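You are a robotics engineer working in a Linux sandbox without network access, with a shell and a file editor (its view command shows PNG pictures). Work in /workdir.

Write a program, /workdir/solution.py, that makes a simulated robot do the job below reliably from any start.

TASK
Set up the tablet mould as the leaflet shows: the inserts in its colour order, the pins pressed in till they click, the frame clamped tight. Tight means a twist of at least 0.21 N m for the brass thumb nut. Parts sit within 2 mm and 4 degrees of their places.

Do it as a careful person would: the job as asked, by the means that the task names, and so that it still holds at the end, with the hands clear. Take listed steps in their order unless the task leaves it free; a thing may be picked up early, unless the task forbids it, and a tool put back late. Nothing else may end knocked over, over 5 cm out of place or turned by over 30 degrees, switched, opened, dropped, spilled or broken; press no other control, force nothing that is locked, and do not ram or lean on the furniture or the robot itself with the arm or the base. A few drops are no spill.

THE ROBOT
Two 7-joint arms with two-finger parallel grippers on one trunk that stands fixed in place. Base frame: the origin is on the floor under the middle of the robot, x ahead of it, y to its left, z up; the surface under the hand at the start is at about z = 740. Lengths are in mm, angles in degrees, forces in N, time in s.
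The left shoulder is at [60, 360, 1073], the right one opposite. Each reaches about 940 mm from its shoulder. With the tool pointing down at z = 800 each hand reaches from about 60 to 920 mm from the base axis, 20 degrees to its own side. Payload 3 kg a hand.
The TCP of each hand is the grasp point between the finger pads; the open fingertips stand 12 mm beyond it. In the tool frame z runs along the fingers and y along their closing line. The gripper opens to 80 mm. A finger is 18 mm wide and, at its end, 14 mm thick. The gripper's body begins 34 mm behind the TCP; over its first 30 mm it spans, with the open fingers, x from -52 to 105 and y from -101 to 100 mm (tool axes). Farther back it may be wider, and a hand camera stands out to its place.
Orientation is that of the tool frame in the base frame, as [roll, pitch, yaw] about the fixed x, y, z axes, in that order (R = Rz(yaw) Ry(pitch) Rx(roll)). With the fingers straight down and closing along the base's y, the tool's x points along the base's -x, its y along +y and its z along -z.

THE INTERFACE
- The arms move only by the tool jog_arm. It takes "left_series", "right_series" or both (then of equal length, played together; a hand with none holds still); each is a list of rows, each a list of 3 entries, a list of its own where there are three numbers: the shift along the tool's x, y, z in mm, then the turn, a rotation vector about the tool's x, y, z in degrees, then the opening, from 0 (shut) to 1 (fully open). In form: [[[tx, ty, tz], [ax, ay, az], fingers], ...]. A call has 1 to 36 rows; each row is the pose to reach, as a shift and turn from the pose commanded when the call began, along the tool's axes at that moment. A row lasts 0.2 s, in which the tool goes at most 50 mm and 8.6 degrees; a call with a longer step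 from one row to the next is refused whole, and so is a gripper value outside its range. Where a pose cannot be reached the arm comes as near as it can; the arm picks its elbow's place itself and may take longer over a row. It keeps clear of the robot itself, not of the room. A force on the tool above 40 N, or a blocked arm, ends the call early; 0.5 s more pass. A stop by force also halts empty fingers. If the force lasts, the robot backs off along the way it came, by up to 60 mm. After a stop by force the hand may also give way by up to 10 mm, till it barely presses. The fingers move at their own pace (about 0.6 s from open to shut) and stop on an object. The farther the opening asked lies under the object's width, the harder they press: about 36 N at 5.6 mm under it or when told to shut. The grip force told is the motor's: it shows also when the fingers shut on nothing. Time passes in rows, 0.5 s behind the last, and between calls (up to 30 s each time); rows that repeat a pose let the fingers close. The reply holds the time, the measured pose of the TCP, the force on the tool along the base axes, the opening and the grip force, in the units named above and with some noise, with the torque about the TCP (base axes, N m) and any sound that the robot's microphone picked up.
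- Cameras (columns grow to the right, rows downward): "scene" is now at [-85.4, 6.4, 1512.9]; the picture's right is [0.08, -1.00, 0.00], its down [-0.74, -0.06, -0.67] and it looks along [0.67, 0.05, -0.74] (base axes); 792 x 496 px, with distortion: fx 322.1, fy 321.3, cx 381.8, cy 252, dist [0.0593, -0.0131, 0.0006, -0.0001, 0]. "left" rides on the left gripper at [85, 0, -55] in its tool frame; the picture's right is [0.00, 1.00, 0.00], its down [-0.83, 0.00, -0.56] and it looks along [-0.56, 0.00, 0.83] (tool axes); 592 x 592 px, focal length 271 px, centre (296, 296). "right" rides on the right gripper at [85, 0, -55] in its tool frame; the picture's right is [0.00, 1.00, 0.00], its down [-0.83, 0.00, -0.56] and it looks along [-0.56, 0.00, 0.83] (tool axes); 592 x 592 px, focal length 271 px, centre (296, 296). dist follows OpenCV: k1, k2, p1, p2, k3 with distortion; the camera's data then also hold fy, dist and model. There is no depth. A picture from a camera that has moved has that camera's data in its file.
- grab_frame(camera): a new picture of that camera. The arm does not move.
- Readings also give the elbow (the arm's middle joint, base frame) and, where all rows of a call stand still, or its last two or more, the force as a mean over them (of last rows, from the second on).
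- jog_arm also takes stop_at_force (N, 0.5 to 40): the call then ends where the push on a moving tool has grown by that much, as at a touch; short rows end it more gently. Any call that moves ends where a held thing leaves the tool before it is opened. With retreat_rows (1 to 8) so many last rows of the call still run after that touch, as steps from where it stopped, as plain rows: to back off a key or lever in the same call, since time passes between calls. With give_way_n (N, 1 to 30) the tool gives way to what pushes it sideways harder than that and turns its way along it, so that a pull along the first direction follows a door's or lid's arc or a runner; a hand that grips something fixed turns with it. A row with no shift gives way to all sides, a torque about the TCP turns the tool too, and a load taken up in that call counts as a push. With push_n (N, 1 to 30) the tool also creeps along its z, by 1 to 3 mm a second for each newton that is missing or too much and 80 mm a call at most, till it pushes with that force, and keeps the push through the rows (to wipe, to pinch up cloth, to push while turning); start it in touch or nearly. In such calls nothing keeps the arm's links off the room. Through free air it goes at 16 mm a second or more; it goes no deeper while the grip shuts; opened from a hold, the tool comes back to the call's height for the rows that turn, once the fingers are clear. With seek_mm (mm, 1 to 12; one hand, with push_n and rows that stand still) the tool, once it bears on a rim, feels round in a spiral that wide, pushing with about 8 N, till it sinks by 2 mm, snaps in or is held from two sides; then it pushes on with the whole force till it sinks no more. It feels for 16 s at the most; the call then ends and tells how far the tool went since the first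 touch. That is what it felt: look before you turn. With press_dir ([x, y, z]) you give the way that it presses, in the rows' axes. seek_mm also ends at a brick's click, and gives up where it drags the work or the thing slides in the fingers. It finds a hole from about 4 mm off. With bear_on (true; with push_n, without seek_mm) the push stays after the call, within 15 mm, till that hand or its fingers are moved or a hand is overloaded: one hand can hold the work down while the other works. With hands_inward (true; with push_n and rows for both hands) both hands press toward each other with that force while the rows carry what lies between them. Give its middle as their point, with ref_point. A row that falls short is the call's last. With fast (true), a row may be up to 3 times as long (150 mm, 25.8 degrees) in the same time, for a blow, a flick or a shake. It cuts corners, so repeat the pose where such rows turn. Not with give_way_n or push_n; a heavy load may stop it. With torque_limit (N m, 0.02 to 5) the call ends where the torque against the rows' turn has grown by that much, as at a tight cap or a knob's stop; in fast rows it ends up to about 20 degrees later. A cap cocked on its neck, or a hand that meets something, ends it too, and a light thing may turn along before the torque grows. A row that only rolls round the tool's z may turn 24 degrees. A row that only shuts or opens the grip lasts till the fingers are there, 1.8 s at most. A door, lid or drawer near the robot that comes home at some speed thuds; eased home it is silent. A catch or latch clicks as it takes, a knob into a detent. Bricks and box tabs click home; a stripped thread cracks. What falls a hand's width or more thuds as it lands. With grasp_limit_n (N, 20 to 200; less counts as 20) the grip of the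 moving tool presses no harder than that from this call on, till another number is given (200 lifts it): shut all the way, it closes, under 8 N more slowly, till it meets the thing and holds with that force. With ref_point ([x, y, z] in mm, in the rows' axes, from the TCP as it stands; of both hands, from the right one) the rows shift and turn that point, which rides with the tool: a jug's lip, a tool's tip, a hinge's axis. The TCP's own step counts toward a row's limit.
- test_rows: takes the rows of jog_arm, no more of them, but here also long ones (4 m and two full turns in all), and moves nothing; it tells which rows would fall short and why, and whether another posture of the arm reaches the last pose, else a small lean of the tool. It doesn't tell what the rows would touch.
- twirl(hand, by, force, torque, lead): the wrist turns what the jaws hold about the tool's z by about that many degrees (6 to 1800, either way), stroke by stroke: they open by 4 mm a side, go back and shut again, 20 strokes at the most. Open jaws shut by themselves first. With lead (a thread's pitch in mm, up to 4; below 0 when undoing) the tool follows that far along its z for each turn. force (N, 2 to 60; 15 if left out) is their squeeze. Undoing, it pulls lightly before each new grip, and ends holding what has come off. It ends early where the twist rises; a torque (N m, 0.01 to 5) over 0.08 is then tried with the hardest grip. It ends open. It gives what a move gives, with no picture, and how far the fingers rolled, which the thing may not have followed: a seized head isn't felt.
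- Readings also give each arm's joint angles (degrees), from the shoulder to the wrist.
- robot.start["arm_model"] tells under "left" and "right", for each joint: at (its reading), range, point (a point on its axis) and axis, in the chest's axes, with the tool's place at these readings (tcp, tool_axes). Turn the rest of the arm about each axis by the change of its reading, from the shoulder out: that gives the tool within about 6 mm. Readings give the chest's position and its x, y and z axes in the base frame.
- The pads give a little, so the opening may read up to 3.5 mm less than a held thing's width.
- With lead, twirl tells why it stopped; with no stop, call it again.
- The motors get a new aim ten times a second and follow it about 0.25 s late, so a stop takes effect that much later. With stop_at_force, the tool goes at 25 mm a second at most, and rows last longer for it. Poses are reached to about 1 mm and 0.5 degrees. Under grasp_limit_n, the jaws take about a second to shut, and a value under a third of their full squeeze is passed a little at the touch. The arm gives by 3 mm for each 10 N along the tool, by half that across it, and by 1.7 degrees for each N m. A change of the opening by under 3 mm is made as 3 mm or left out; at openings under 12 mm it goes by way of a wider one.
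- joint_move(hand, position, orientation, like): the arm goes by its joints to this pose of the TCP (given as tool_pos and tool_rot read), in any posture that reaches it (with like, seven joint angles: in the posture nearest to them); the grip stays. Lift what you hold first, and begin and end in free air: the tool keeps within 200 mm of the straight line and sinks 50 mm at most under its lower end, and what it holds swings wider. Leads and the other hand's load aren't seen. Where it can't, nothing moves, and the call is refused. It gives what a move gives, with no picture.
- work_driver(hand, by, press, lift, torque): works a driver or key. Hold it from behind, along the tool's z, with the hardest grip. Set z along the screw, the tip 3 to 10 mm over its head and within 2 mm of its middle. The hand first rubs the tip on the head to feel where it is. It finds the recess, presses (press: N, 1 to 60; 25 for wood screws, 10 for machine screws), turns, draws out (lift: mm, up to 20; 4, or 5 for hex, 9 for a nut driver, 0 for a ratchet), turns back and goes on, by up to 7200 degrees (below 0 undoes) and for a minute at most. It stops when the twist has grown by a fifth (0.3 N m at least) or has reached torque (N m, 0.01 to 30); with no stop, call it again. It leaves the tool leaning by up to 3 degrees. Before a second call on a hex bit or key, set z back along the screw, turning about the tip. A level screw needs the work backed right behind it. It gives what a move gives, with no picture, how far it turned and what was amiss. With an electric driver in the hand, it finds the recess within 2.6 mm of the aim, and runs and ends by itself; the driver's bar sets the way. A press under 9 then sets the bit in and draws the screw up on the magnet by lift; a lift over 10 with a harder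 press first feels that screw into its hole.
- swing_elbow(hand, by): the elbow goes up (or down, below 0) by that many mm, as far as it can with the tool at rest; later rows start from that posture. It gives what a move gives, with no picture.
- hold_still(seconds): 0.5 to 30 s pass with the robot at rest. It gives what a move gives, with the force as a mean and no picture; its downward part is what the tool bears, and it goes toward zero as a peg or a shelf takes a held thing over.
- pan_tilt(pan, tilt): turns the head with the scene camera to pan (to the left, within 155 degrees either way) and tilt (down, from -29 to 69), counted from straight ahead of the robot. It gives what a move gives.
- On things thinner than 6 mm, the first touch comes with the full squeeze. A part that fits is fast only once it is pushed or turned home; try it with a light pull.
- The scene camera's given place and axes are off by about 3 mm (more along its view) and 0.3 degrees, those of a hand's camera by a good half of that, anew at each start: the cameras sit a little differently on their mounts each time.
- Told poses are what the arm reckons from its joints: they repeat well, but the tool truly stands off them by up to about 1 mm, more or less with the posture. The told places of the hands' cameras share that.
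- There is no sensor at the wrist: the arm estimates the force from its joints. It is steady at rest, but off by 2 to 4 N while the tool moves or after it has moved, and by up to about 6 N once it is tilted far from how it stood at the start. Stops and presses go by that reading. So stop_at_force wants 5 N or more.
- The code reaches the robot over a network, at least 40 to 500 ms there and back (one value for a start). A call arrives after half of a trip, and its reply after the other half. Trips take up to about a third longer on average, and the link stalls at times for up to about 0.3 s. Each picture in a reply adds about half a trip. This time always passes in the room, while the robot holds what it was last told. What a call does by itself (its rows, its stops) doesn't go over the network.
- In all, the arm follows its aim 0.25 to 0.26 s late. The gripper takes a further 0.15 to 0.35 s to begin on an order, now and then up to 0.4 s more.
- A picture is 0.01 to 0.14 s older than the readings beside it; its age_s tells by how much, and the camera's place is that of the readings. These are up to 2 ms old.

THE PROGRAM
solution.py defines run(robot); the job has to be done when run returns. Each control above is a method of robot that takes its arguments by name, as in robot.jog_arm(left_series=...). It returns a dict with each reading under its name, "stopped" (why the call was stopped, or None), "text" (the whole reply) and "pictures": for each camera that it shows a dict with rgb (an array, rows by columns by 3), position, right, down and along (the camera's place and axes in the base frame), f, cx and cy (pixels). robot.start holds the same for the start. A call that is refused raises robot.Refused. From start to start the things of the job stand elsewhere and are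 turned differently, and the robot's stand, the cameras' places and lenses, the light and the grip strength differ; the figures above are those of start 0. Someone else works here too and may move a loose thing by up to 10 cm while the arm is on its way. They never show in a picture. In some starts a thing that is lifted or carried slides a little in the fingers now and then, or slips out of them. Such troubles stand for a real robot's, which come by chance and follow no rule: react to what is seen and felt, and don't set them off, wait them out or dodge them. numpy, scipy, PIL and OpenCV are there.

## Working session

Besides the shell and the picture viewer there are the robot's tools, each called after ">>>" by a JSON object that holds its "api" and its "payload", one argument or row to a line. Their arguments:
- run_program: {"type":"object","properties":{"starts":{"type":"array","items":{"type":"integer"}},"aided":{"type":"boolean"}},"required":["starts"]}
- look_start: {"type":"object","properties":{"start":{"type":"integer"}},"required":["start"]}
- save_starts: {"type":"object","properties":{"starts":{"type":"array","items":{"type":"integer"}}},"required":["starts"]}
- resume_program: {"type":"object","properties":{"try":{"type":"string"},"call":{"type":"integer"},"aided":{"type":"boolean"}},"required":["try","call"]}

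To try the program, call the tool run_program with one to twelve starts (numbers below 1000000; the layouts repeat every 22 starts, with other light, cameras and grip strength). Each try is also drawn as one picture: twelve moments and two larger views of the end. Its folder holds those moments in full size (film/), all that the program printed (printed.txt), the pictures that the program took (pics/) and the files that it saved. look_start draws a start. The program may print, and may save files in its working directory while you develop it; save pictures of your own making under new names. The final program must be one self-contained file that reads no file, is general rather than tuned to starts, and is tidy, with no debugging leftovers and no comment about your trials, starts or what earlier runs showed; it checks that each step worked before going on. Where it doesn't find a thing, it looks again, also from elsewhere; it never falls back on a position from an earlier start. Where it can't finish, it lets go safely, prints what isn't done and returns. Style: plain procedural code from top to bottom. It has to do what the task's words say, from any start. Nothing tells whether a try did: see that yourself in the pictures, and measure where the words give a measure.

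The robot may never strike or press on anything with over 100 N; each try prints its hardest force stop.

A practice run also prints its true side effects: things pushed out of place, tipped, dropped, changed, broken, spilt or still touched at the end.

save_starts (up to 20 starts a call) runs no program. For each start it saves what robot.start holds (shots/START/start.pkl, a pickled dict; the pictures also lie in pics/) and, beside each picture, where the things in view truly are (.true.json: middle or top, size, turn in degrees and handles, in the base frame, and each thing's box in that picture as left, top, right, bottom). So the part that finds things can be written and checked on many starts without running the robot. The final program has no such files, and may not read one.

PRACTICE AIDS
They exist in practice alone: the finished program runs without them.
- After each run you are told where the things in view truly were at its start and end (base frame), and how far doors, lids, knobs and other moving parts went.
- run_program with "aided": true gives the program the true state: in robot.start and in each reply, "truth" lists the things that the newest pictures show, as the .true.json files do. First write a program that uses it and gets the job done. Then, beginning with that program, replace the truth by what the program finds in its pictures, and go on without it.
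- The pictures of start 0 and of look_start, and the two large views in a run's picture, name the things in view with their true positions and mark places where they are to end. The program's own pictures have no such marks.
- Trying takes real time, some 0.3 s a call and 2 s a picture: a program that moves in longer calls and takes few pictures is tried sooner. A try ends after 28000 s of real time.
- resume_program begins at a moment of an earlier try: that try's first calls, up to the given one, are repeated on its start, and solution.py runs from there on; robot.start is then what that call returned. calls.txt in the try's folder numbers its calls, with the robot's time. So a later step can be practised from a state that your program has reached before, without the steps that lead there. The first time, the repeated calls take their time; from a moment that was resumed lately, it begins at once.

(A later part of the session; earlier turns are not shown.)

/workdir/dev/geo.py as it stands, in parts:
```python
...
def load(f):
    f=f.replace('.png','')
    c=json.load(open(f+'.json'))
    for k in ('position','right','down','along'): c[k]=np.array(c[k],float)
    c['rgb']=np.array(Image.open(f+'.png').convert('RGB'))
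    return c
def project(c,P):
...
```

```bash
cd /workdir; cat dev/e5.py; cat dev/e7.py; cat dev/s1.py; cat dev/mont.py
```

```text
A,B='right','left'
def put(y,seek):
    R=down(0,30); G=np.array([692,y,792.])
    P=G-3*R[:,2]
    go(B,pose(B)[0]+[0,40,20])
    go(B,P+[0,0,60],R); go(B,P+[0,0,16]); pic(B)
    d=(R.T@-Z).tolist()
    if seek: press(B,25,5,press_dir=d,seek_mm=4)
    else:
        move(B,P+[0,0,-4],step=1,stop_at_force=25)
    print('goal',P)
    grip(B,30)
    go(B,pose(B)[0]+[0,0,60]); pic(B); show('core')
def fetch(c,a,sl,flip):
    d=u(a)*np.cos(np.radians(sl))+Z*np.sin(np.radians(sl)); c=np.array(c,float)
    P=c+(4 if sl<0 else -1)*d; P[2]=753 if sl<0 else 755
    go(B,[560,300,900],down())
    go(A,[P[0],P[1],850],down(a+180*(not flip)),26)
    go(A,P,step=15,stop_at_force=15)
    p0,R0=pose(A)
    grip(A,0)
    dl=R0.T@d; dl[1]=0; cl=R0.T@(c-p0); cl[1]=0
    go(A,[P[0],P[1],850])
    RA=down(-90,-60) if flip else down(90,60); PA=np.array([560,-20,870.])
    move(A,PA,RA)
    d=RA@dl; G=PA+RA@cl-20*d
    RB=down(-90,30+np.degrees(np.arctan2(-d[1],-d[2])))
    PB=G-RB[:,2]*3
    go(B,PB-RB[:,2]*60,RB,35)
    move(B,PB,step=10)
    grip(B,0)
    grip(A,30)
    go(A,PA-RA[:,2]*60,step=15)
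    go(A,[560,-250,900],down())
def run(robot):
    init(robot)
    go(A,[560,-250,900],down())
    put(109.5,True)
    fetch([836,-213,746],63,-6.5,True); put(41.5,False)
    fetch([488,34,746],-73,-6.5,False); put(-26.5,True)
    fetch([509,-49,751],-3,8,True); put(-94.5,False)
def zs(tag): print('   ',tag,'pins',[t['centre'][2] for t in things('core')],'frame',[(t['centre'],t['tilt']) for t in things('frame')],'nuts',[(t['centre'],t['yaw']) for t in things('nut')],'car',[(t['centre'],t['yaw']) for t in things('carrier')])
def tw(h,by,**kw):
    t=time.time(); r=upd(S['robot'].twirl(hand=h,by=by,**kw)); rep(h,r,f'twirl {kw} {time.time()-t:.0f}s'); zs('')
def run(robot):
    init(robot)
    h='left'
    grip(h,28)
    go(h,[674,7.5,850])
    go(h,[692,-94.5,830],down(),0)
    go(h,[692,-94.5,820])
    press(h,25,10); zs('pin')
    go(h,[692,-94.5,850]); pic(h)
    go(h,[560,300,900])
    h='right'
    go(h,[755,-269,830],down(-6),45)
    go(h,[755,-269,756],step=15)
    grip(h,0)
    go(h,[755,-269,830])
    go(h,[674,-144.5,830]); go(h,[674,-144.5,815])
    press(h,8,5,seek_mm=3)
    tw(h,1440,lead=1.25,torque=0.07)
    go(h,pose(h)[0]+[0,0,50])
    go(h,[780,-98,850],down(27-36),45)
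    go(h,[780,-98,756],step=15)
    grip(h,0)
    go(h,[780,-98,840])
    go(h,[674,159.5,840],down(20)); go(h,[674,159.5,815])
    press(h,8,5,seek_mm=3)
    tw(h,1440,lead=1.25,torque=0.07)
    pic(h)
META=[]
def snap(c,tag):
    p=pic(c); m={k:v for k,v in p.items() if k!='rgb'}
    m.update(cam=c,tag=tag,truth=S['truth'])
    if c!='scene': m.update(tool=pose(c),opening=S['r'][c+'_gripper_width'])
    META.append(m)
def both(pl,Rl,pr,Rr):
    a=rows_to('left',pl,Rl,1.0); b=rows_to('right',pr,Rr,1.0); n=max(len(a),len(b))+1
    a+= [a[-1]]*(n-len(a)); b+=[b[-1]]*(n-len(b))
    upd(S['robot'].jog_arm(left_series=a,right_series=b))
def clip(h,p,r=770):
    s=np.array([60,360*SIDE[h],p[2]]); d=np.array(p,float)-s; n=np.linalg.norm(d)
    return s+d*min(1,r/n)
def run(robot):
    init(robot); t0=time.time()
    both([520,370,1010],down(0,8),[520,-250,1010],down(0,8))
    snap('left','over'); snap('right','over'); snap('scene','over')
    T=list(S['truth'])
    def all_(n): return [np.array(t['centre']) for t in T if n in t['name']]
    car=all_('carrier')[0]; fr=all_('clamp')[0]
    both([500,60,1000],down(0,8),[400,-450,1000],down(0,0))
    snap('left','mid')
    go('left',clip('left',[car[0]-110,car[1]-60,930]),down(0,30)); snap('left','leaflet')
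    go('left',clip('left',[car[0]-10,car[1],900]),down(0,0)); snap('left','carrier')
    go('left',clip('left',[car[0]-10,car[1]+100,835]),down(-90,0)); snap('left','carrier')
    for c in all_('mould insert')[:2]:
        go('left',clip('left',[c[0]+10,c[1],850]),down(0,0)); snap('left','insert')
    both([400,450,950],down(),clip('right',[car[0]-30,car[1]-100,860]),down(20,0)); snap('right','carrier')
    for c in sorted(all_('core pin'),key=lambda c:-c[1]):
        x=min(c[0]+15,car[0]+50) if c[1]>-230 else c[0]+15
        go('right',clip('right',[x,c[1],850]),down(0,0)); snap('right','pin')
        go('right',clip('right',[x-20,c[1]-20,835]),down(55,0)); snap('right','pin')
    c=all_('nut')[0]
    go('right',clip('right',[min(c[0],car[0]+50),c[1],840]),down(0,0)); snap('right','nut')
    pickle.dump(META,open('meta.pkl','wb'))
    print('real',time.time()-t0, time.strftime('%X'))
import sys
from PIL import Image, ImageDraw
def mont(files, out, cols=3, scale=1.0, rot=0, crop=None):
    ims=[]
    for f in files:
        im=Image.open(f).convert('RGB')
        if crop: im=im.crop(crop)
        if rot: im=im.rotate(rot)
        if scale!=1: im=im.resize((int(im.width*scale),int(im.height*scale)),Image.LANCZOS)
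        ImageDraw.Draw(im).text((3,3),f.split('/')[-1],fill=(255,0,0))
        ims.append(im)
    w=max(i.width for i in ims);h=max(i.height for i in ims)
    W=Image.new('RGB',(w*min(cols,len(ims)),h*((len(ims)+cols-1)//cols)))
    for k,i in enumerate(ims): W.paste(i,((k%cols)*w,(k//cols)*h))
    W.save(out)
if __name__=='__main__':
    import argparse
    a=argparse.ArgumentParser();a.add_argument('f',nargs='+');a.add_argument('-o',default='/workdir/a.png');a.add_argument('-c',type=int,default=3);a.add_argument('-s',type=float,default=1);a.add_argument('-r',type=int,default=0);a.add_argument('--crop')
    a=a.parse_args();mont(a.f,a.o,a.c,a.s,a.r,tuple(map(int,a.crop.split(','))) if a.crop else None)
```

```bash
cd /workdir; cat all.txt | cut -c1-700 | head -70; ls runs/013_start0 runs/013_start0/pics | head -80; python3 dev/mont.py runs/013_start0/pics/00[1-9]*.png -c 3 -s 0.9
```

```text
--- 0 [553.2, 297.5, 1036.4] [602.3, -136.0, 995.1] [4.6, 48.0]
   aluminium moul 674 8 767 | -90 0 
   arched mould i 687 247 749 | 22 0 
   brass thumb nu 755 -269 748 | 48 0 
   brass thumb nu 780 -98 748 | 117 0 
   clamp frame    565 -5 745 | -90 0 
   core pin       488 34 746 | 17 84 
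   core pin       509 -49 751 | -161 98 
   core pin       685 -368 746 | -90 84 
   core pin       836 -213 746 | 60 84 
   oblong mould i 740 347 749 | -116 0 
   oval mould ins 593 233 749 | -86 0 
   pin block      570 -285 750 | -90 0 
   pointed mould  536 347 749 | 179 0 
   tablet mould l 929 45 873 | -84 0 
   wax heart      681 -450 749 | -78 0 
   wax macaron    580 -445 750 | -90 0 
--- 1 [506.7, 181.5, 1086.6] [513.9, -252.9, 1002.9] [10.0, 49.4]
   aluminium moul 589 56 767 | -91 0 
   arched mould i 499 313 749 | 178 0 
   brass thumb nu 560 -201 748 | 19 0 
   brass thumb nu 693 -266 748 | -74 0 
   clamp frame    462 54 745 | -91 0 
   core pin       473 -142 746 | -90 84 
   core pin       572 -276 746 | -126 84 
   core pin       677 -98 746 | 92 84 
   core pin       695 -171 746 | -91 84 
   oblong mould i 693 334 749 | -178 0 
   oval mould ins 577 357 749 | 165 0 
   pin block      470 -235 750 | -90 0 
  ?? {'name': 'pink gift box inner wall', 'centre': [550.0, -474.0, 741.0], 'handles': [[550.0, -463.0, 741.0]], 'moves': 'turns', 'axis': [1.0, 0.0, 0.0], 'pivot': [550.0, -494.0, 741.0], 'now': 0.0, 'shut_open': [90.0, 0.0], 'box': [67, 163, 146, 283]}
   pointed mould  451 464 749 | 159 0 
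   wax heart      581 -400 749 | -78 0 
   wax macaron    480 -395 750 | -90 0 
--- 2 [644.6, 247.3, 1071.8] [561.6, -343.6, 1068.5] [2.5, 44.1]
   aluminium moul 789 35 767 | -92 0 
   arched mould i 794 300 749 | 140 0 
   brass thumb nu 611 -360 748 | -36 0 
   brass thumb nu 614 -236 748 | 163 0 
   clamp frame    665 45 745 | -90 0 
   core pin       599 -172 746 | 152 84 
   core pin       635 -61 754 | 44 106 
   core pin       685 -332 746 | 73 84 
   core pin       930 -269 746 | 96 84 
   oblong mould i 818 405 749 | 112 0 
   oval mould ins 644 270 749 | 38 0 
   pin block      670 -235 750 | -90 0 
  ?? {'name': 'pink gift box right front ear', 'centre': [654.0, -518.0, 741.0], 'handles': [[658.0, -500.0, 741.0]], 'moves': 'turns', 'axis': [1.0, 0.0, 0.0], 'pivot': [653.0, -543.0, 741.0], 'now': -0.0, 'shut_open': [90.0, 0.0], 'box': [163, 240, 201, 261]}
   pointed mould  638 389 749 | 159 0 
   wax heart      781 -400 749 | -78 0 
   wax macaron    680 -395 750 | -90 0 
--- 3 [642.8, 180.7, 1078.2] [486.3, -210.7, 991.1] [6.4, 47.4]
   aluminium moul 686 37 767 | -88 0 
   arched mould i 682 326 749 | -79 0 
   brass thumb nu 688 -202 748 | -139 0 
   brass thumb nu 798 -183 748 | -154 0 
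   clamp frame    550 48 745 | -92 0 
   core pin       618 -181 746 | 163 84 
   core pin       730 -286 746 | -173 84 
   core pin       745 -199 746 | 68 84 
   core pin       807 -370 746 | 144 84 
   oblong mould i 771 363 749 | 2 0 
   oval mould ins 545 320 749 | 104 0 
   pin block      570 -235 750 | -90 0 
  ?? {'name': 'pink gift box inner wall', 'centre': [650.0, -474.0, 741.0], 'handles': [[650.0, -463.0, 741.0]], 'moves': 'turns', 'axis': [1.0, 0.0, 0.0], 'pivot': [650.0, -493.0, 741.0], 'now': 0.0, 'shut_open': [90.0, 0.0], 'box': [79, 275, 144, 356]}
   pointed mould  596 415 749 | 97 0 
   wax heart      681 -400 749 | -78 0 
   wax macaron    580 -395 750 | -90 0 
--- 4 [525.4, 300.1, 999.5] [490.8, -197.4, 1046.6] [3.4, 45.6]
   aluminium moul 730 71 767 | -87 0 
runs/013_start0:
calls.txt
film
film.png
meta.pkl
pics
printed.txt
solution.py

runs/013_start0/pics:
000_left.json
000_left.png
000_right.json
000_right.png
000_scene.json
000_scene.png
002_left.json
002_left.png
003_right.json
003_right.png
004_scene.json
004_scene.png
006_left.json
006_left.png
008_left.json
008_left.png
011_left.json
011_left.png
013_left.json
013_left.png
017_left.json
017_left.png
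019_left.json
019_left.png
022_right.json
022_right.png
025_right.json
025_right.png
028_right.json
028_right.png
030_right.json
030_right.png
032_right.json
032_right.png
035_right.json
035_right.png
037_right.json
037_right.png
039_right.json
039_right.png
042_right.json
042_right.png
044_right.json
044_right.png
```

View /workdir/a.png

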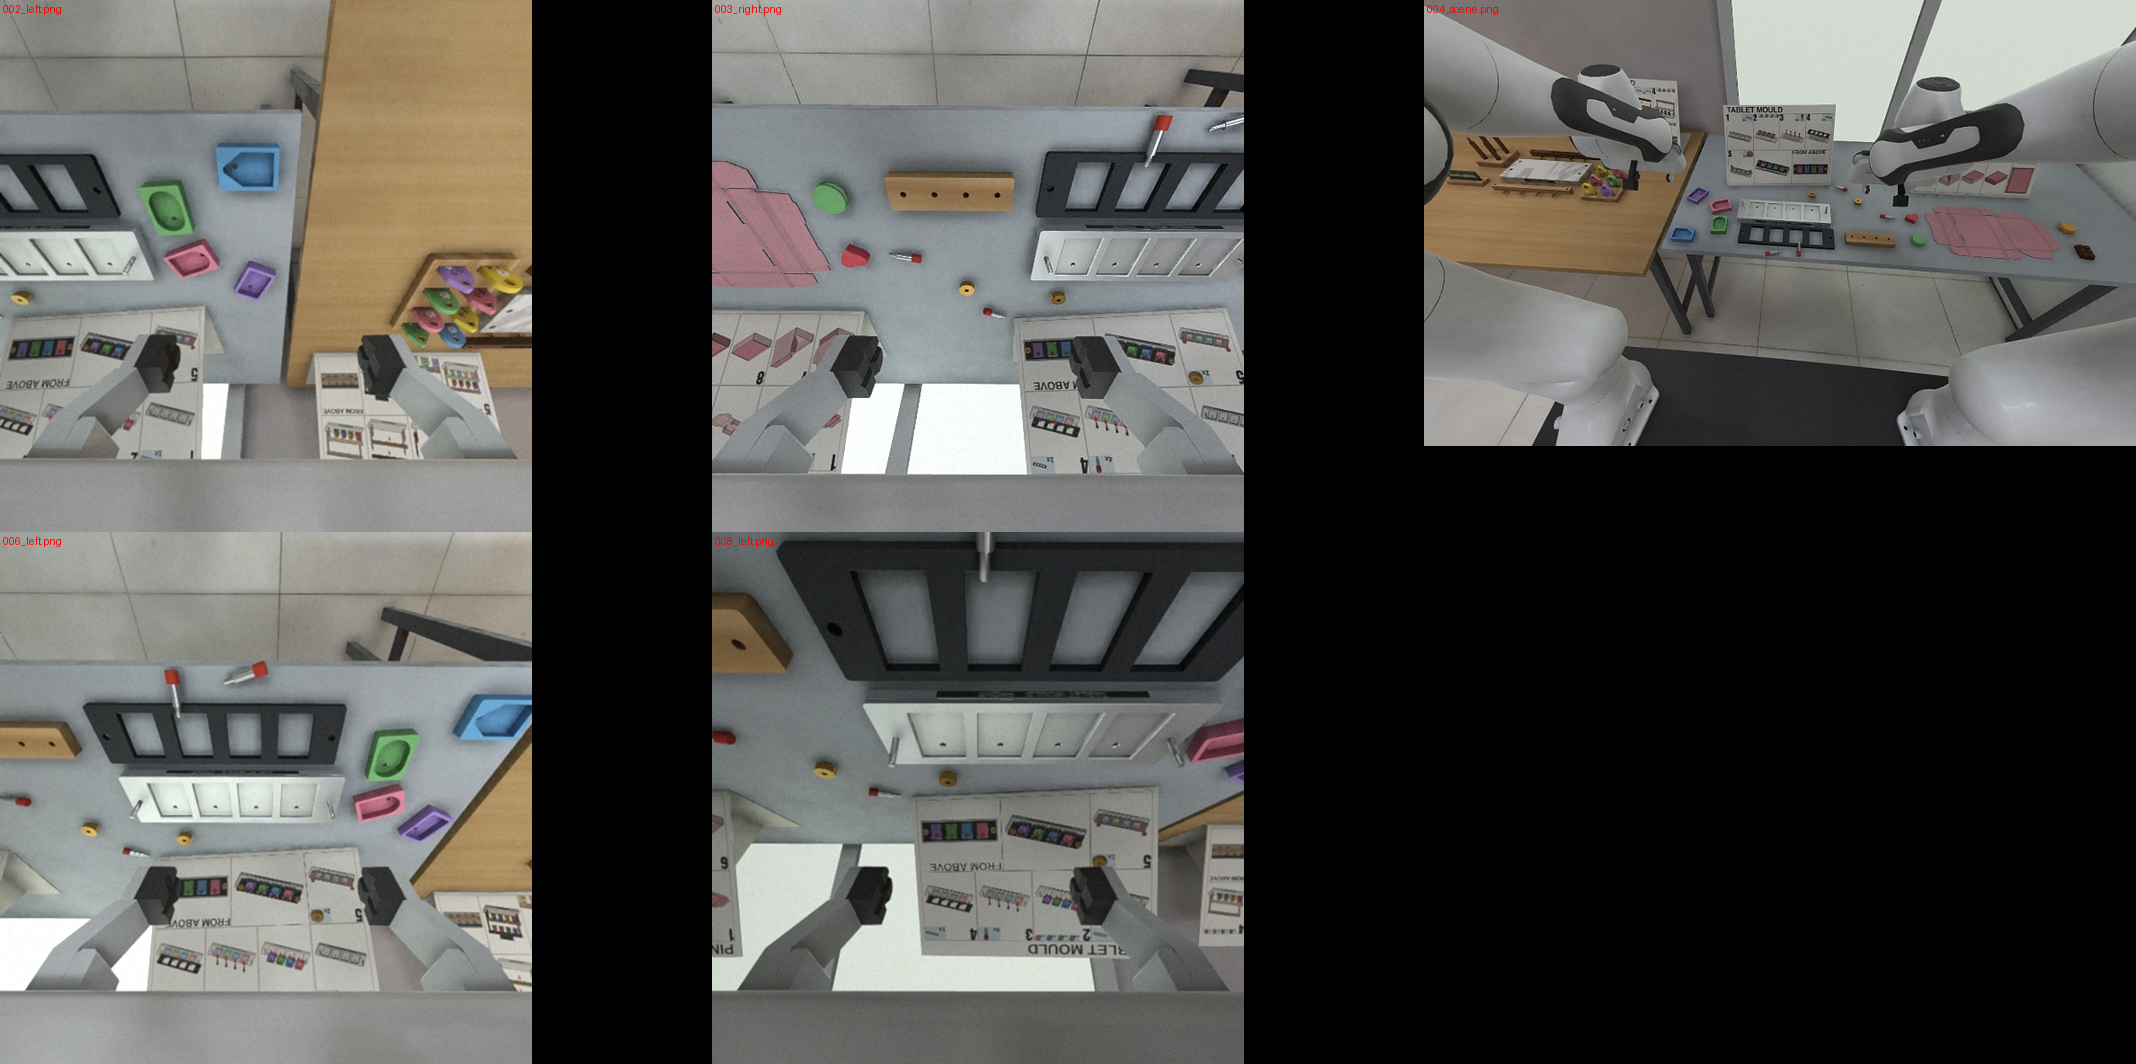

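```bash
cd /workdir; python3 dev/mont.py runs/013_start{2,7,8,12,15,16,21}/pics/006_left.png runs/013_start{2,7,8,12,15}/pics/003_right.png -c 4 -s 0.85 -r 180 --crop 0,40,592,520; grep -A17 -e '--- 7 ' -e '--- 13 ' all.txt | grep -v '??'
```

```text
--- 7 [527.1, 298.2, 1040.0] [592.1, -188.8, 1060.2] [10.5, 43.9]
   aluminium moul 805 145 767 | 100 0 
   arched mould i 761 455 749 | -98 0 
   brass thumb nu 830 -70 748 | 93 0 
   brass thumb nu 921 -197 748 | 29 0 
   clamp frame    665 95 745 | -90 0 
   core pin       593 -53 746 | -168 84 
   core pin       643 48 752 | -74 102 
   core pin       674 69 751 | -14 98 
   core pin       752 -223 746 | -12 84 
   oblong mould i 915 390 749 | 73 0 
   oval mould ins 670 355 749 | 87 0 
   pin block      670 -185 750 | -90 0 
   pointed mould  660 447 749 | -138 0 
   wax heart      781 -350 749 | -78 0 
   wax macaron    680 -345 750 | -90 0 
--- 8 [547.5, 392.6, 1062.1] [545.8, -118.7, 1055.9] [5.0, 47.2]
--
--- 13 [485.7, 314.7, 1062.0] [499.0, -129.4, 1059.4] [7.2, 42.8]
   aluminium moul 809 148 767 | -90 0 
   arched mould i 774 378 749 | -156 0 
   brass thumb nu 834 -168 748 | 160 0 
   brass thumb nu 902 -117 748 | -97 0 
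   clamp frame    689 141 745 | -90 0 
   core pin       608 89 746 | 116 84 
   core pin       728 -244 746 | 124 84 
   core pin       732 -166 746 | -84 84 
   core pin       766 -91 746 | 158 84 
   oblong mould i 771 476 749 | -92 0 
   oval mould ins 638 377 749 | 22 0 
   pin block      670 -135 750 | -90 0 
   pointed mould  661 485 749 | 126 0 
   wax macaron    680 -295 750 | -90 0 
--- 14 [578.6, 263.5, 1048.5] [580.7, -139.6, 1086.0] [3.9, 47.6]
   aluminium moul 692 136 767 | -90 0 
   arched mould i 582 458 749 | -132 0 
```

View /workdir/a.png

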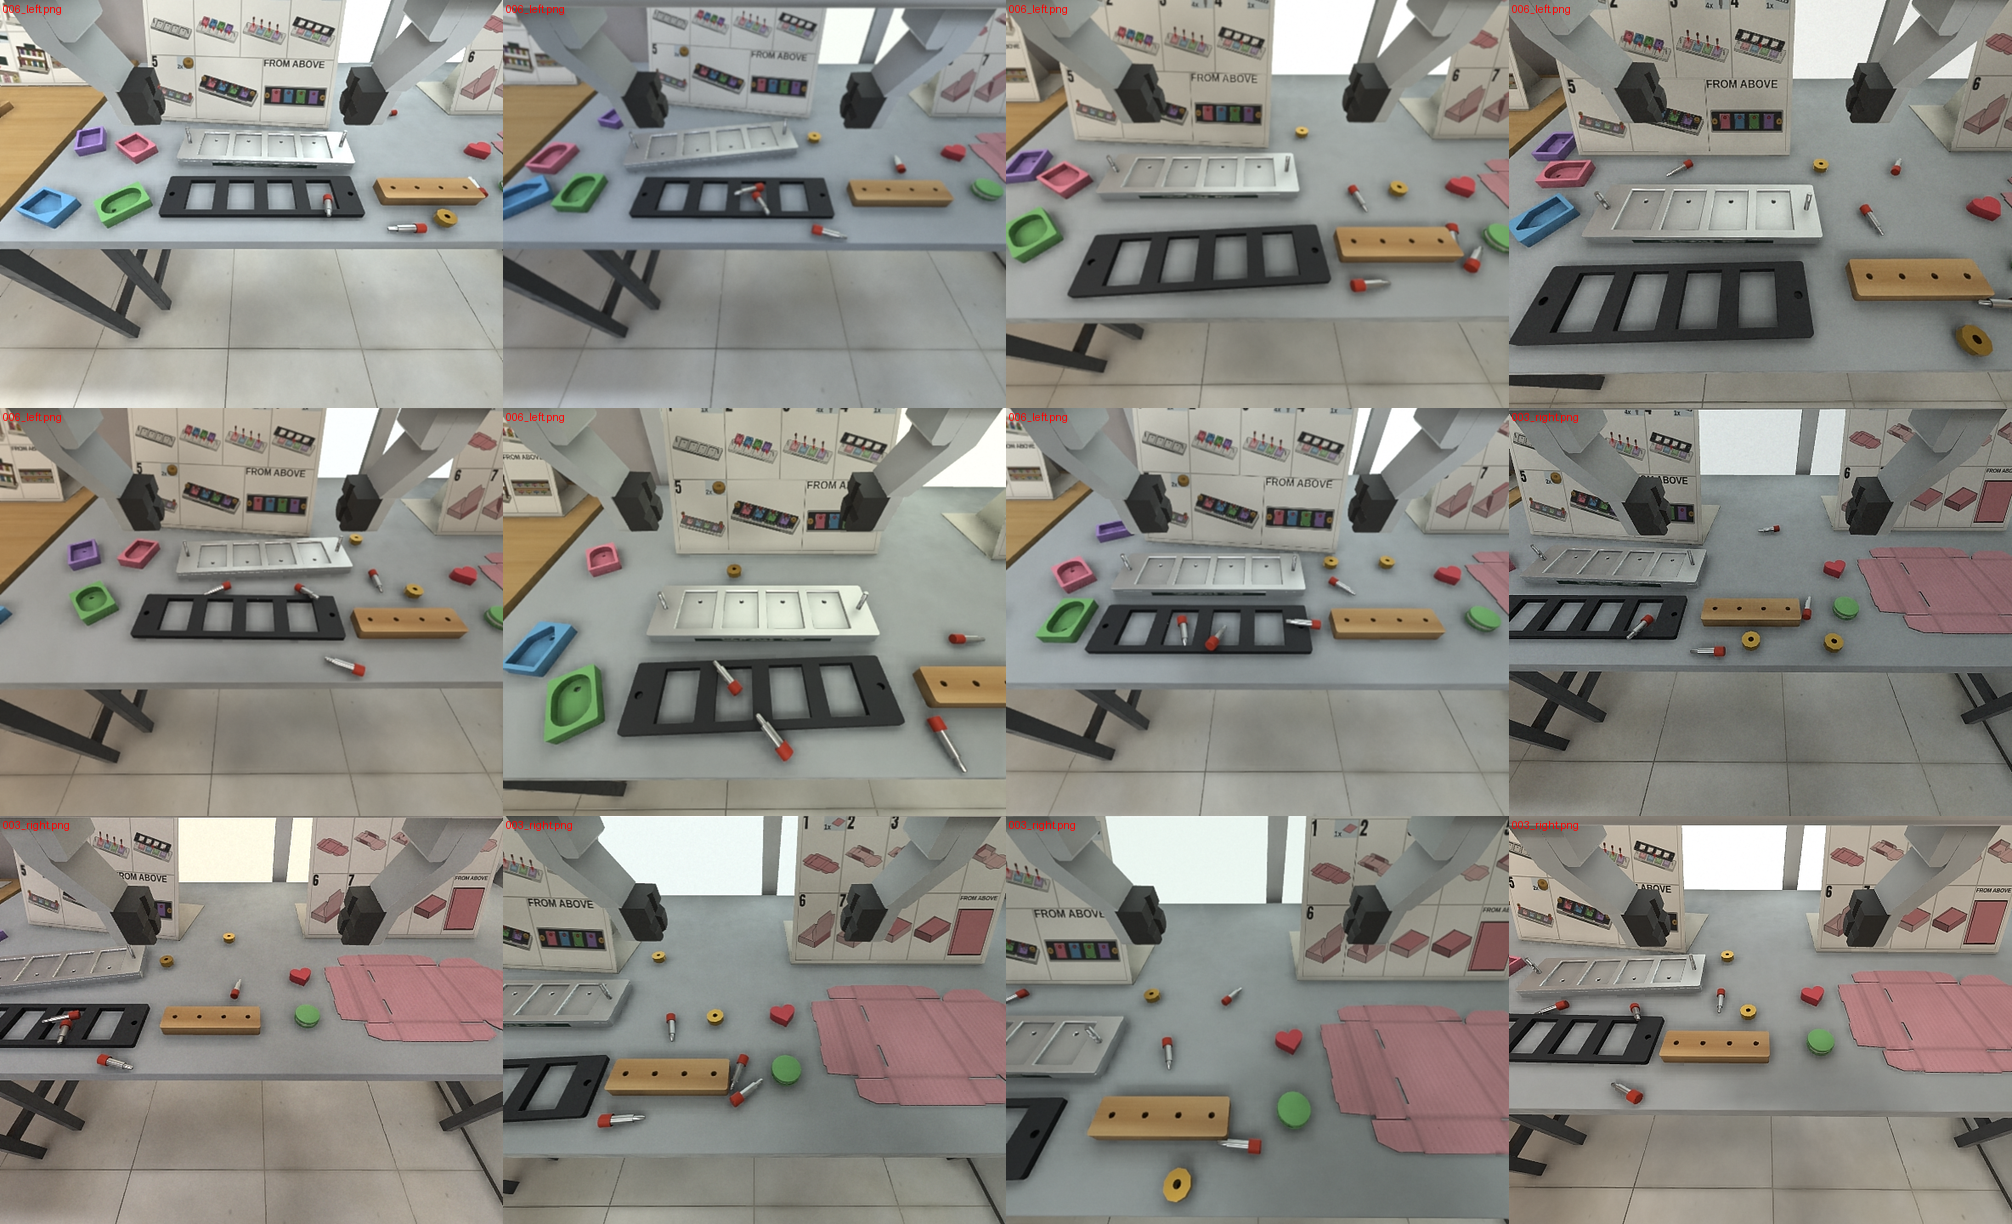

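```bash
cd /workdir; python3 dev/mont.py runs/013_start7/pics/0{1,2,3,4}*_{left,right}.png -c 4 -s 0.85 -r 180 --crop 0,0,592,520
```

```text
Traceback (most recent call last):
  File "/workdir/dev/mont.py", line 19, in <module>
    a=a.parse_args();mont(a.f,a.o,a.c,a.s,a.r,tuple(map(int,a.crop.split(','))) if a.crop else None)
                     ~~~~^^^^^^^^^^^^^^^^^^^^^^^^^^^^^^^^^^^^^^^^^^^^^^^^^^^^^^^^^^^^^^^^^^^^^^^^^^^
  File "/workdir/dev/mont.py", line 6, in mont
    im=Image.open(f).convert('RGB')
       ~~~~~~~~~~^^^
FileNotFoundError: [Errno 2] No such file or directory: 'runs/013_start7/pics/01*_right.png'
```

View /workdir/a.png

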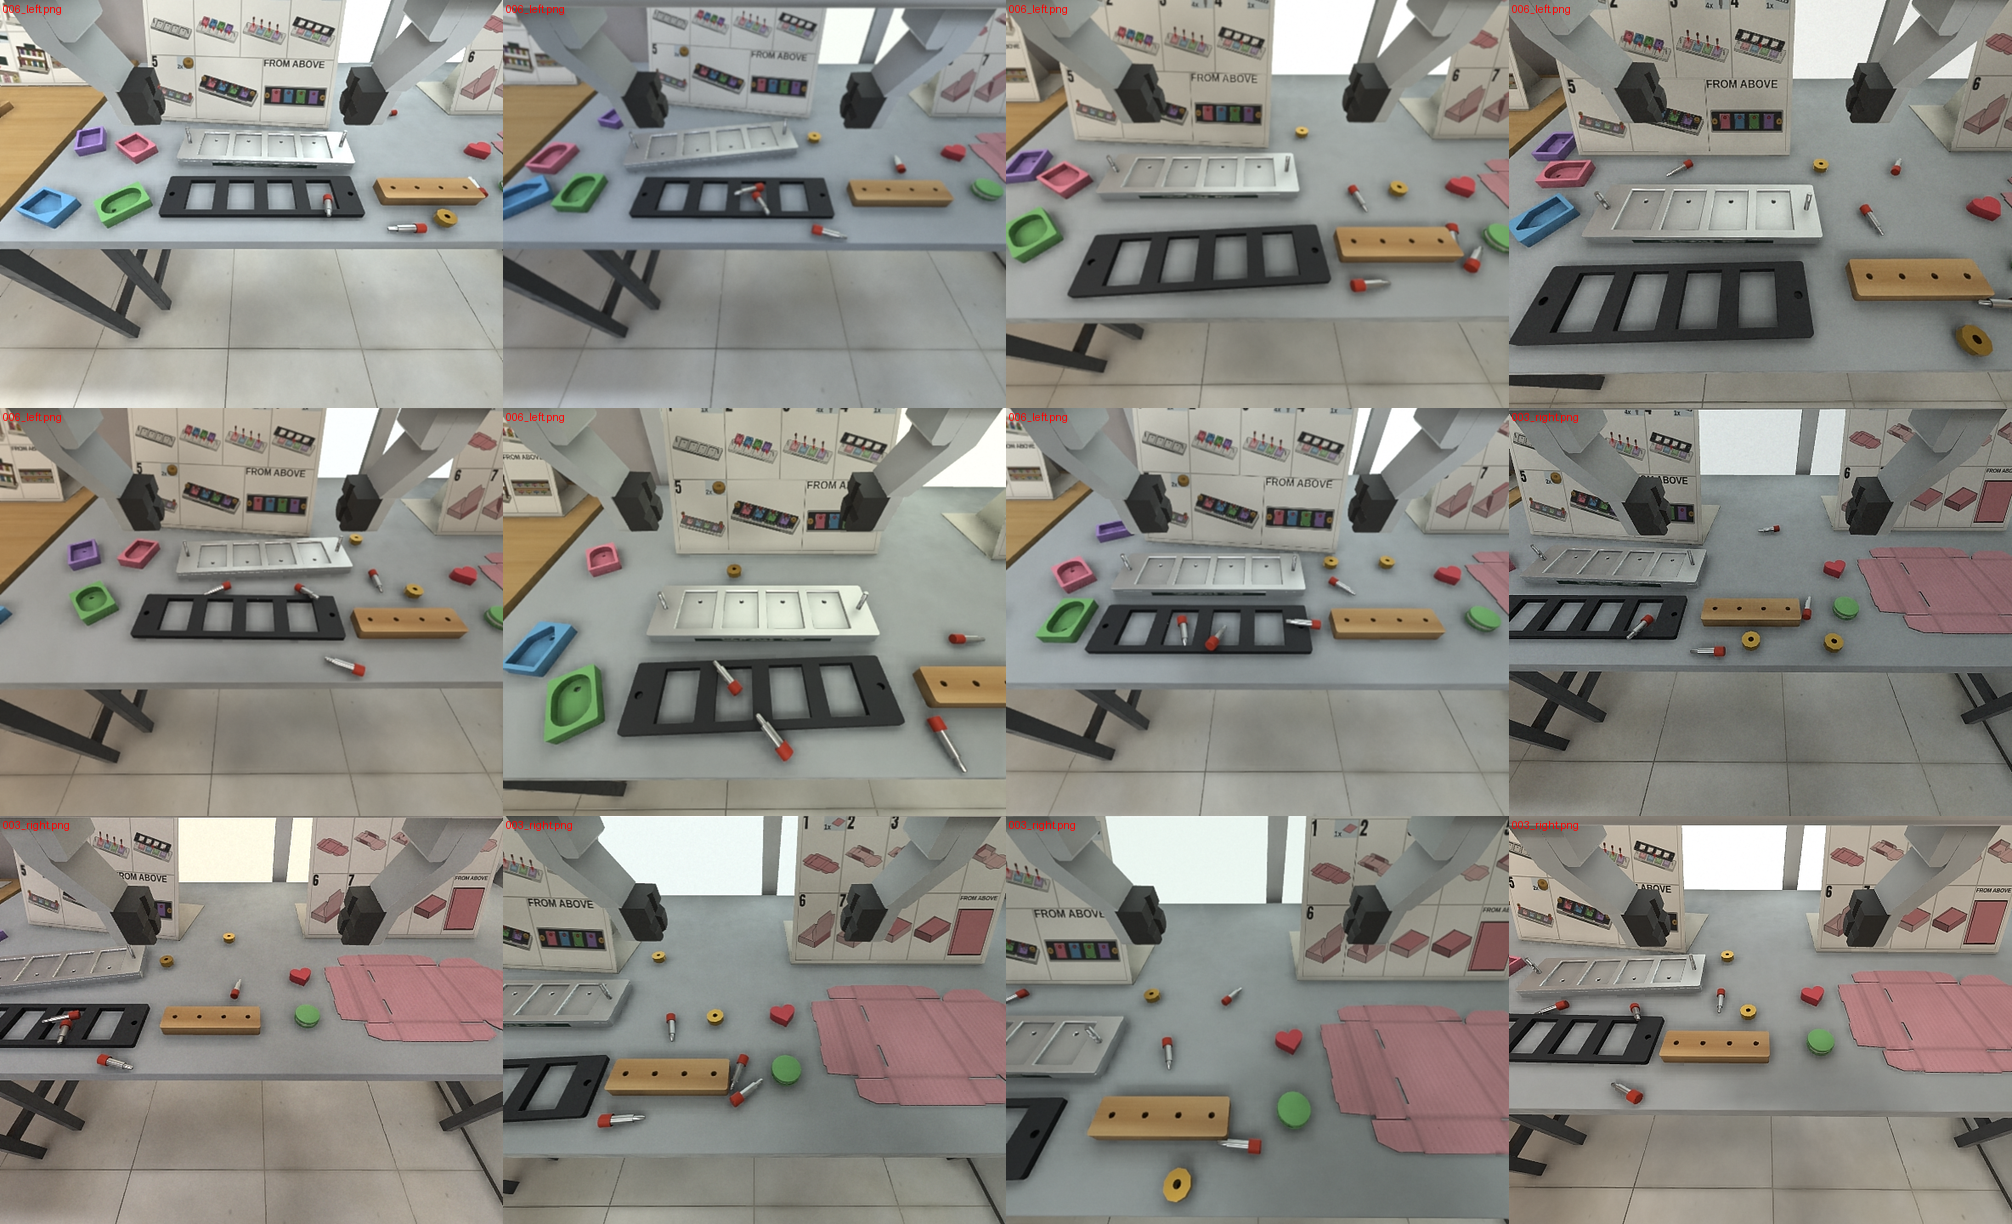

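```bash
cd /workdir; python3 dev/mont.py $(ls runs/013_start7/pics/*.png | tail -n +9 | head -12) -c 4 -s 0.85 -r 180 --crop 0,0,592,520
```

```text
(no output)
```

View /workdir/a.png

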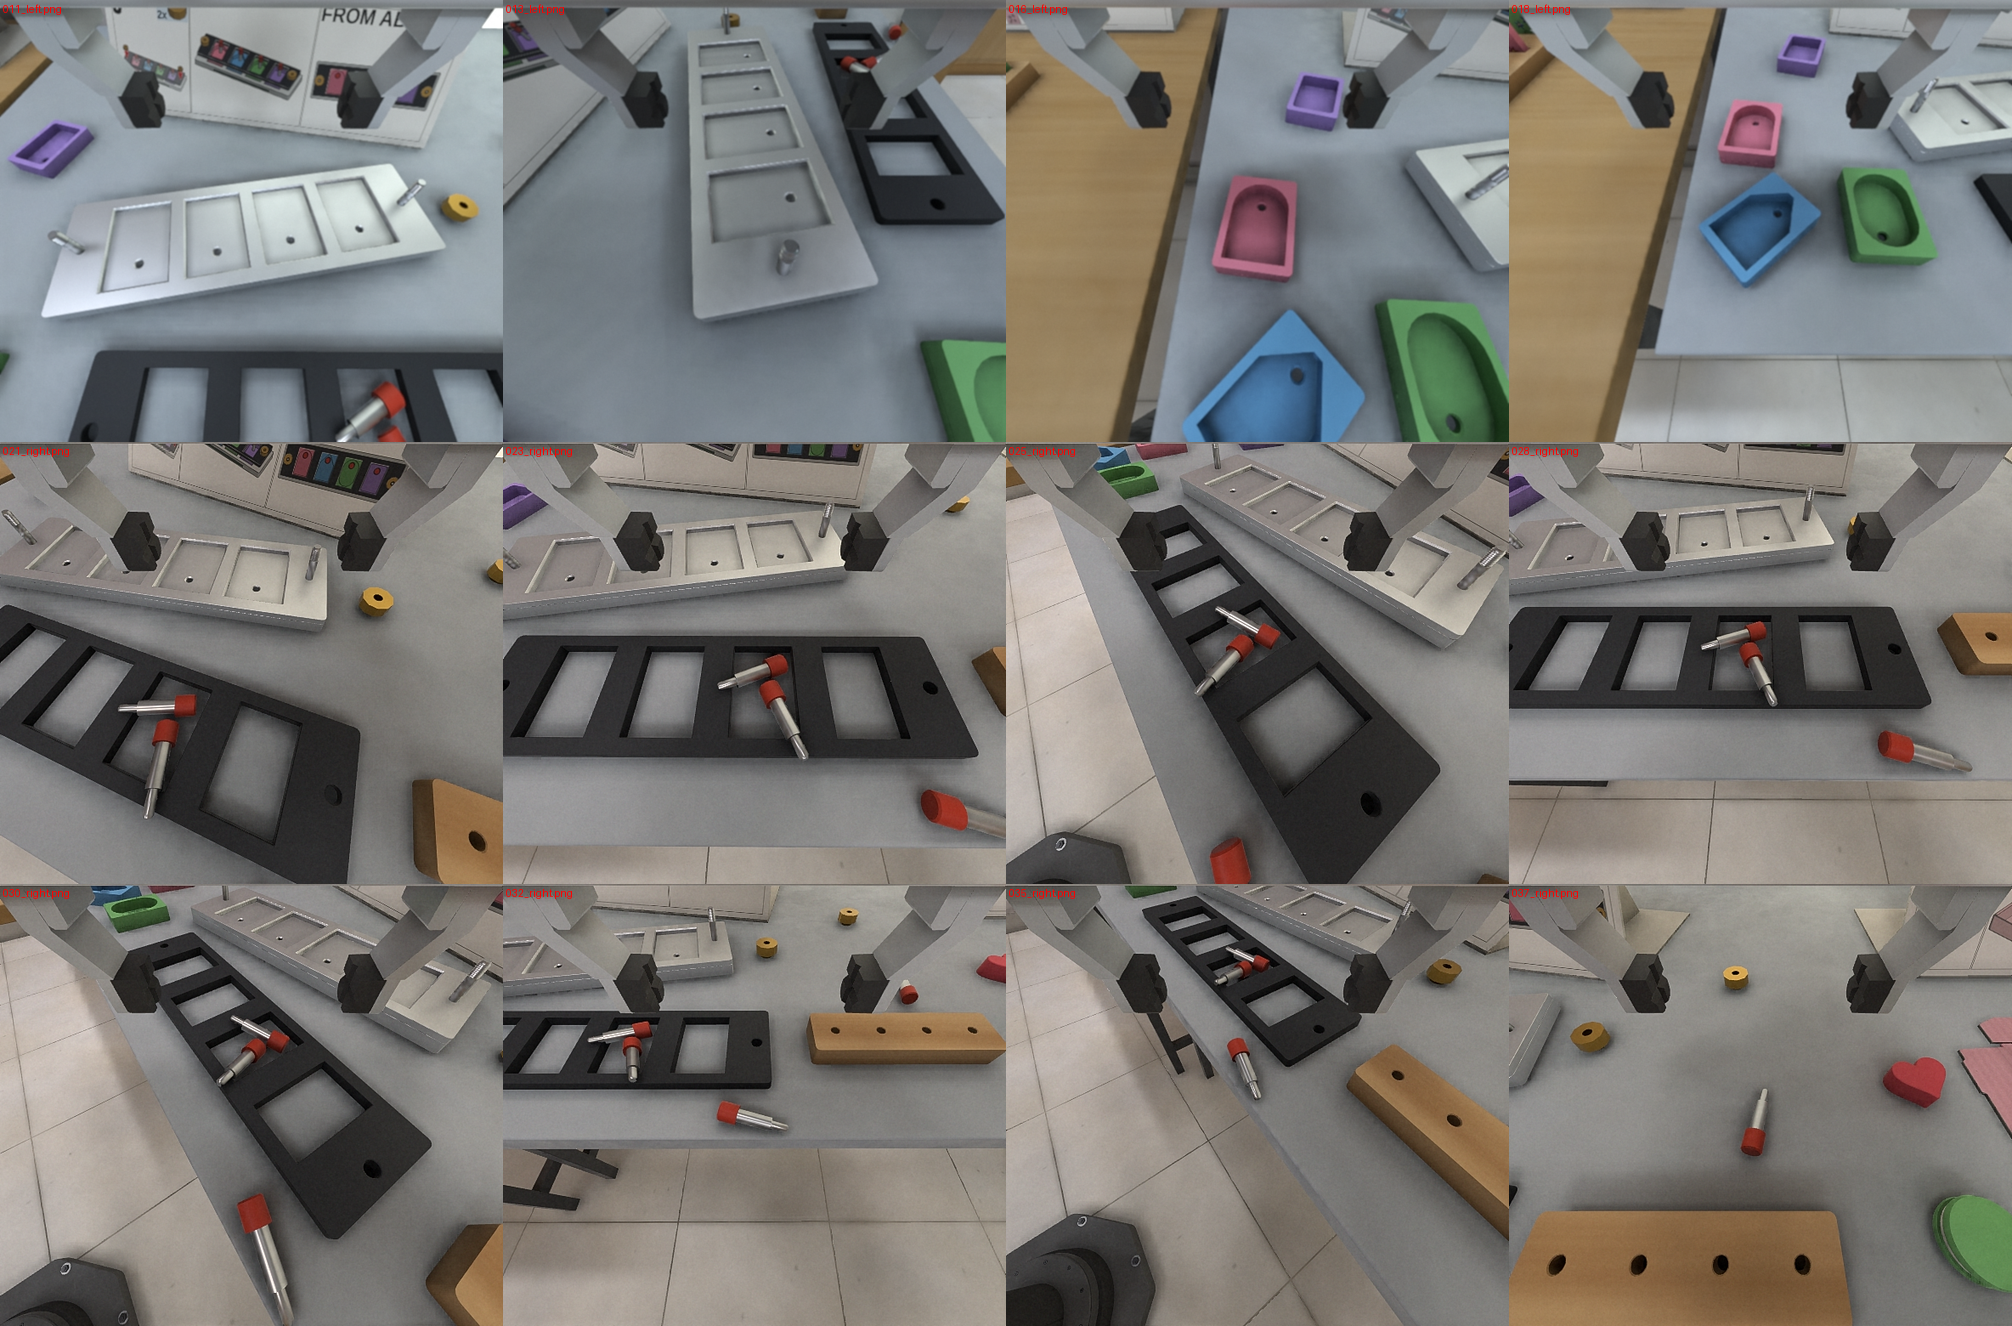

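```bash
cd /workdir; cat > dev/data.py <<'E'
import glob, pickle, json, numpy as np
from PIL import Image
from scipy.spatial.transform import Rotation as Rot
def survey(s, run='013'):
    d=f'/workdir/runs/{run}_start{s}/'
    M=pickle.load(open(d+'meta.pkl','rb')); F=sorted(glob.glob(d+'pics/*.png'))[3:]
    out=[]
    for m,f in zip(M,F):
        if m['cam']=='scene': continue
        m['rgb']=np.array(Image.open(f).convert('RGB')); m['file']=f; out.append(m)
    return out
def shots(s):
    st=pickle.load(open(f'/workdir/shots/{s}/start.pkl','rb')); out=[]
    for h in ('left','right'):
        m=dict(st['pictures'][h]); m['cam']=h; m['opening']=80; m['tag']='start'
        m['tool']=(np.array(st[h+'_tool_pos']),Rot.from_euler('xyz',st[h+'_tool_rot'],degrees=True).as_matrix())
        t=json.load(open(f'/workdir/shots/{s}/pics/000_{h}.true.json')); m['truth']=t if isinstance(t,list) else t.get('things',t)
        m['file']=f'/workdir/shots/{s}/pics/000_{h}.png'; out.append(m)
    return out
SURVEY=[0,2,7,8,12,15,16,21]
E
cat > /tmp/c.py <<'E'
import sys; sys.path.insert(0,'/workdir/dev')
from data import *; from geo import *
import cv2, collections
ms=[m for s in range(26) for m in shots(s)]
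print({k:(v if k not in('rgb','truth') else '') for k,v in ms[5].items()})
print('f',sorted({round(m['f']) for m in ms}), 'dist' , sum('dist' in m for m in ms), {m['rgb'].shape for m in ms},{(m['cx'],m['cy']) for m in ms})
print(np.array([m['tool'][1].T@(np.array(m['position'])-m['tool'][0]) for m in ms]).std(0))
ms+=[m for s in SURVEY for m in survey(s)]
st=collections.defaultdict(list)
for m in ms:
    for k in ('position','right','down','along'): m[k]=np.array(m[k],float)
    im=cv2.GaussianBlur(m['rgb'].astype(np.float32),(0,0),1)/255
    hsv=cv2.cvtColor(im,cv2.COLOR_RGB2HSV)
    st['body'].append(np.median(im[545:,100:500].reshape(-1,3),0))
    for t in m['truth']:
        n=t['name']
        if 'centre' not in t or not any(k in n for k in('mould ins','core','nut','block','heart','macaron')): continue
        c=np.array(t['centre'],float); uv=project(m,c); z=(c-m['position'])@m['along']
        if z<50 or uv.min()<30 or uv[0]>560 or uv[1]>360: continue
        r=int(m['f']/z*(24 if 'core' in n else 12 if 'nut' in n else 15))
        P=hsv[max(0,int(uv[1])-r):int(uv[1])+r,max(0,int(uv[0])-r):int(uv[0])+r].reshape(-1,3)
        P=P[P[:,1]>0.8*np.percentile(P[:,1],97)]; P[:,0]=(P[:,0]+45)%360-45
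        st[n].append(np.median(P,0))
for n,v in st.items():
    v=np.array(v)
    if n=='body': print(n,np.percentile(v/v.mean(1,keepdims=True),[0,50,100],axis=0).T.ravel(),v.mean(1).min(),v.mean(1).max()); continue
    print(n[:16].ljust(16),len(v),*[np.percentile(v[:,i],[0,3,50,97,100]) for i in range(3)])
E
python3 /tmp/c.py
```

```text
{'position': array([ 476. , -344. , 1124.7]), 'right': array([0., 1., 0.]), 'down': array([ 0.83, -0.  ,  0.56]), 'along': array([ 0.56, -0.  , -0.83]), 'f': 271.2, 'cx': 296.0, 'cy': 296.0, 'age_s': 0.117, 'rgb': '', 'cam': 'right', 'opening': 80, 'tag': 'start', 'tool': (array([ 561.6, -343.6, 1068.5]), array([[-1.,  0., -0.],
       [ 0.,  1., -0.],
       [ 0., -0., -1.]])), 'truth': '', 'file': '/workdir/shots/2/pics/000_right.png'}
f [271] dist 0 {(592, 592, 3)} {(296.0, 296.0)}
[0.78 0.84 0.44]
body [0.93 1.02 1.09 0.99 1.01 1.02 0.91 0.97 1.07] 0.3312709 0.69068426
arched mould ins 49 [-21.96 -21.63 -12.53  -7.68  -7.51] [0.39 0.4  0.43 0.45 0.49] [0.36 0.43 0.64 0.75 0.81]
pointed mould in 45 [202.37 204.27 206.58 209.5  209.83] [0.46 0.46 0.51 0.56 0.57] [0.38 0.38 0.59 0.77 0.84]
oval mould inser 48 [105.52 105.83 115.03 123.96 124.15] [0.37 0.37 0.39 0.42 0.43] [0.34 0.36 0.51 0.63 0.71]
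oblong mould ins 40 [255.51 255.66 263.62 273.26 273.35] [0.31 0.32 0.35 0.46 0.49] [0.24 0.28 0.56 0.75 0.76]
core pin         352 [  3.42   5.45   7.25   8.16 210.17] [0.08 0.5  0.71 0.76 0.78] [0.24 0.35 0.49 0.6  0.7 ]
brass thumb nut  147 [24.81 31.48 41.   44.85 46.1 ] [0.54 0.57 0.64 0.9  0.94] [0.08 0.11 0.44 0.7  0.75]
pin block        72 [27.89 30.08 33.6  35.81 38.07] [0.39 0.41 0.49 0.63 0.79] [0.08 0.2  0.56 0.66 0.74]
wax heart        49 [-5.59 -4.7  -2.44 -1.24 -1.01] [0.58 0.58 0.6  0.63 0.64] [0.47 0.47 0.64 0.73 0.76]
wax macaron      44 [103.47 104.6  111.72 120.34 125.4 ] [0.36 0.37 0.4  0.42 0.43] [0.4  0.48 0.55 0.63 0.63]
```

```bash
cd /workdir; cat > /tmp/c.py <<'E'
import sys; sys.path.insert(0,'/workdir/dev')
from data import *; from geo import *
import cv2
ms=[m for s in (0,1,2,3,5,7) for m in shots(s)]
rows=[]
for m in ms:
    p,R=m['tool']; print(m['file'][-26:], R.T@(m['position']-p), (R.T@m['right']).round(4), (R.T@m['along']).round(4))
    im=cv2.resize(m['rgb'][350:470,130:462],None,fx=3,fy=3,interpolation=cv2.INTER_CUBIC)
    im=(255*(im/255)**0.6).astype(np.uint8)
    for s in (-1,1):
        for x in (-9,9):
            for y in (40,54):
                for z in (12,-6):
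                    uv=(project(m,p+R@[x,s*y,z])-[130,350])*3
                    cv2.circle(im,tuple(int(v) for v in uv),2,(255,0,0) if z>0 else (0,255,0),-1)
    rows.append(im)
Image.fromarray(np.vstack([np.hstack(rows[i:i+2]) for i in range(0,8,2)])).save('a.png')
E
python3 /tmp/c.py
```

```text
/shots/0/pics/000_left.png [ 85.3  -1.7 -55.3] [-0.  1. -0.] [-0.56  0.    0.83]
shots/0/pics/000_right.png [ 84.5    0.15 -56.  ] [ 0.  1. -0.] [-0.56  0.    0.83]
/shots/1/pics/000_left.png [ 83.7  -0.2 -55. ] [0. 1. 0.] [-0.56 -0.    0.83]
shots/1/pics/000_right.png [ 84.8   0.2 -56. ] [-0.  1.  0.] [-0.56 -0.    0.83]
/shots/2/pics/000_left.png [ 85.8   1.5 -55.1] [-0.  1. -0.] [-0.56 -0.    0.83]
shots/2/pics/000_right.png [ 85.6  -0.4 -56.2] [-0.  1. -0.] [-0.56 -0.    0.83]
/shots/3/pics/000_left.png [ 83.6  -0.7 -54.9] [0. 1. 0.] [-0.56 -0.    0.83]
shots/3/pics/000_right.png [ 84.9    0.85 -56.1 ] [-0.  1.  0.] [-0.56 -0.    0.83]
/shots/5/pics/000_left.png [ 84.19   1.45 -55.15] [-0.  1.  0.] [-0.56 -0.    0.83]
shots/5/pics/000_right.png [ 85.5   0.1 -55.9] [-0.  1.  0.] [-0.56 -0.    0.83]
/shots/7/pics/000_left.png [ 84.3   1.  -54.9] [-0.  1. -0.] [-0.56 -0.    0.83]
shots/7/pics/000_right.png [ 85.6   0.2 -55.7] [-0.  1. -0.] [-0.56  0.    0.83]
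```

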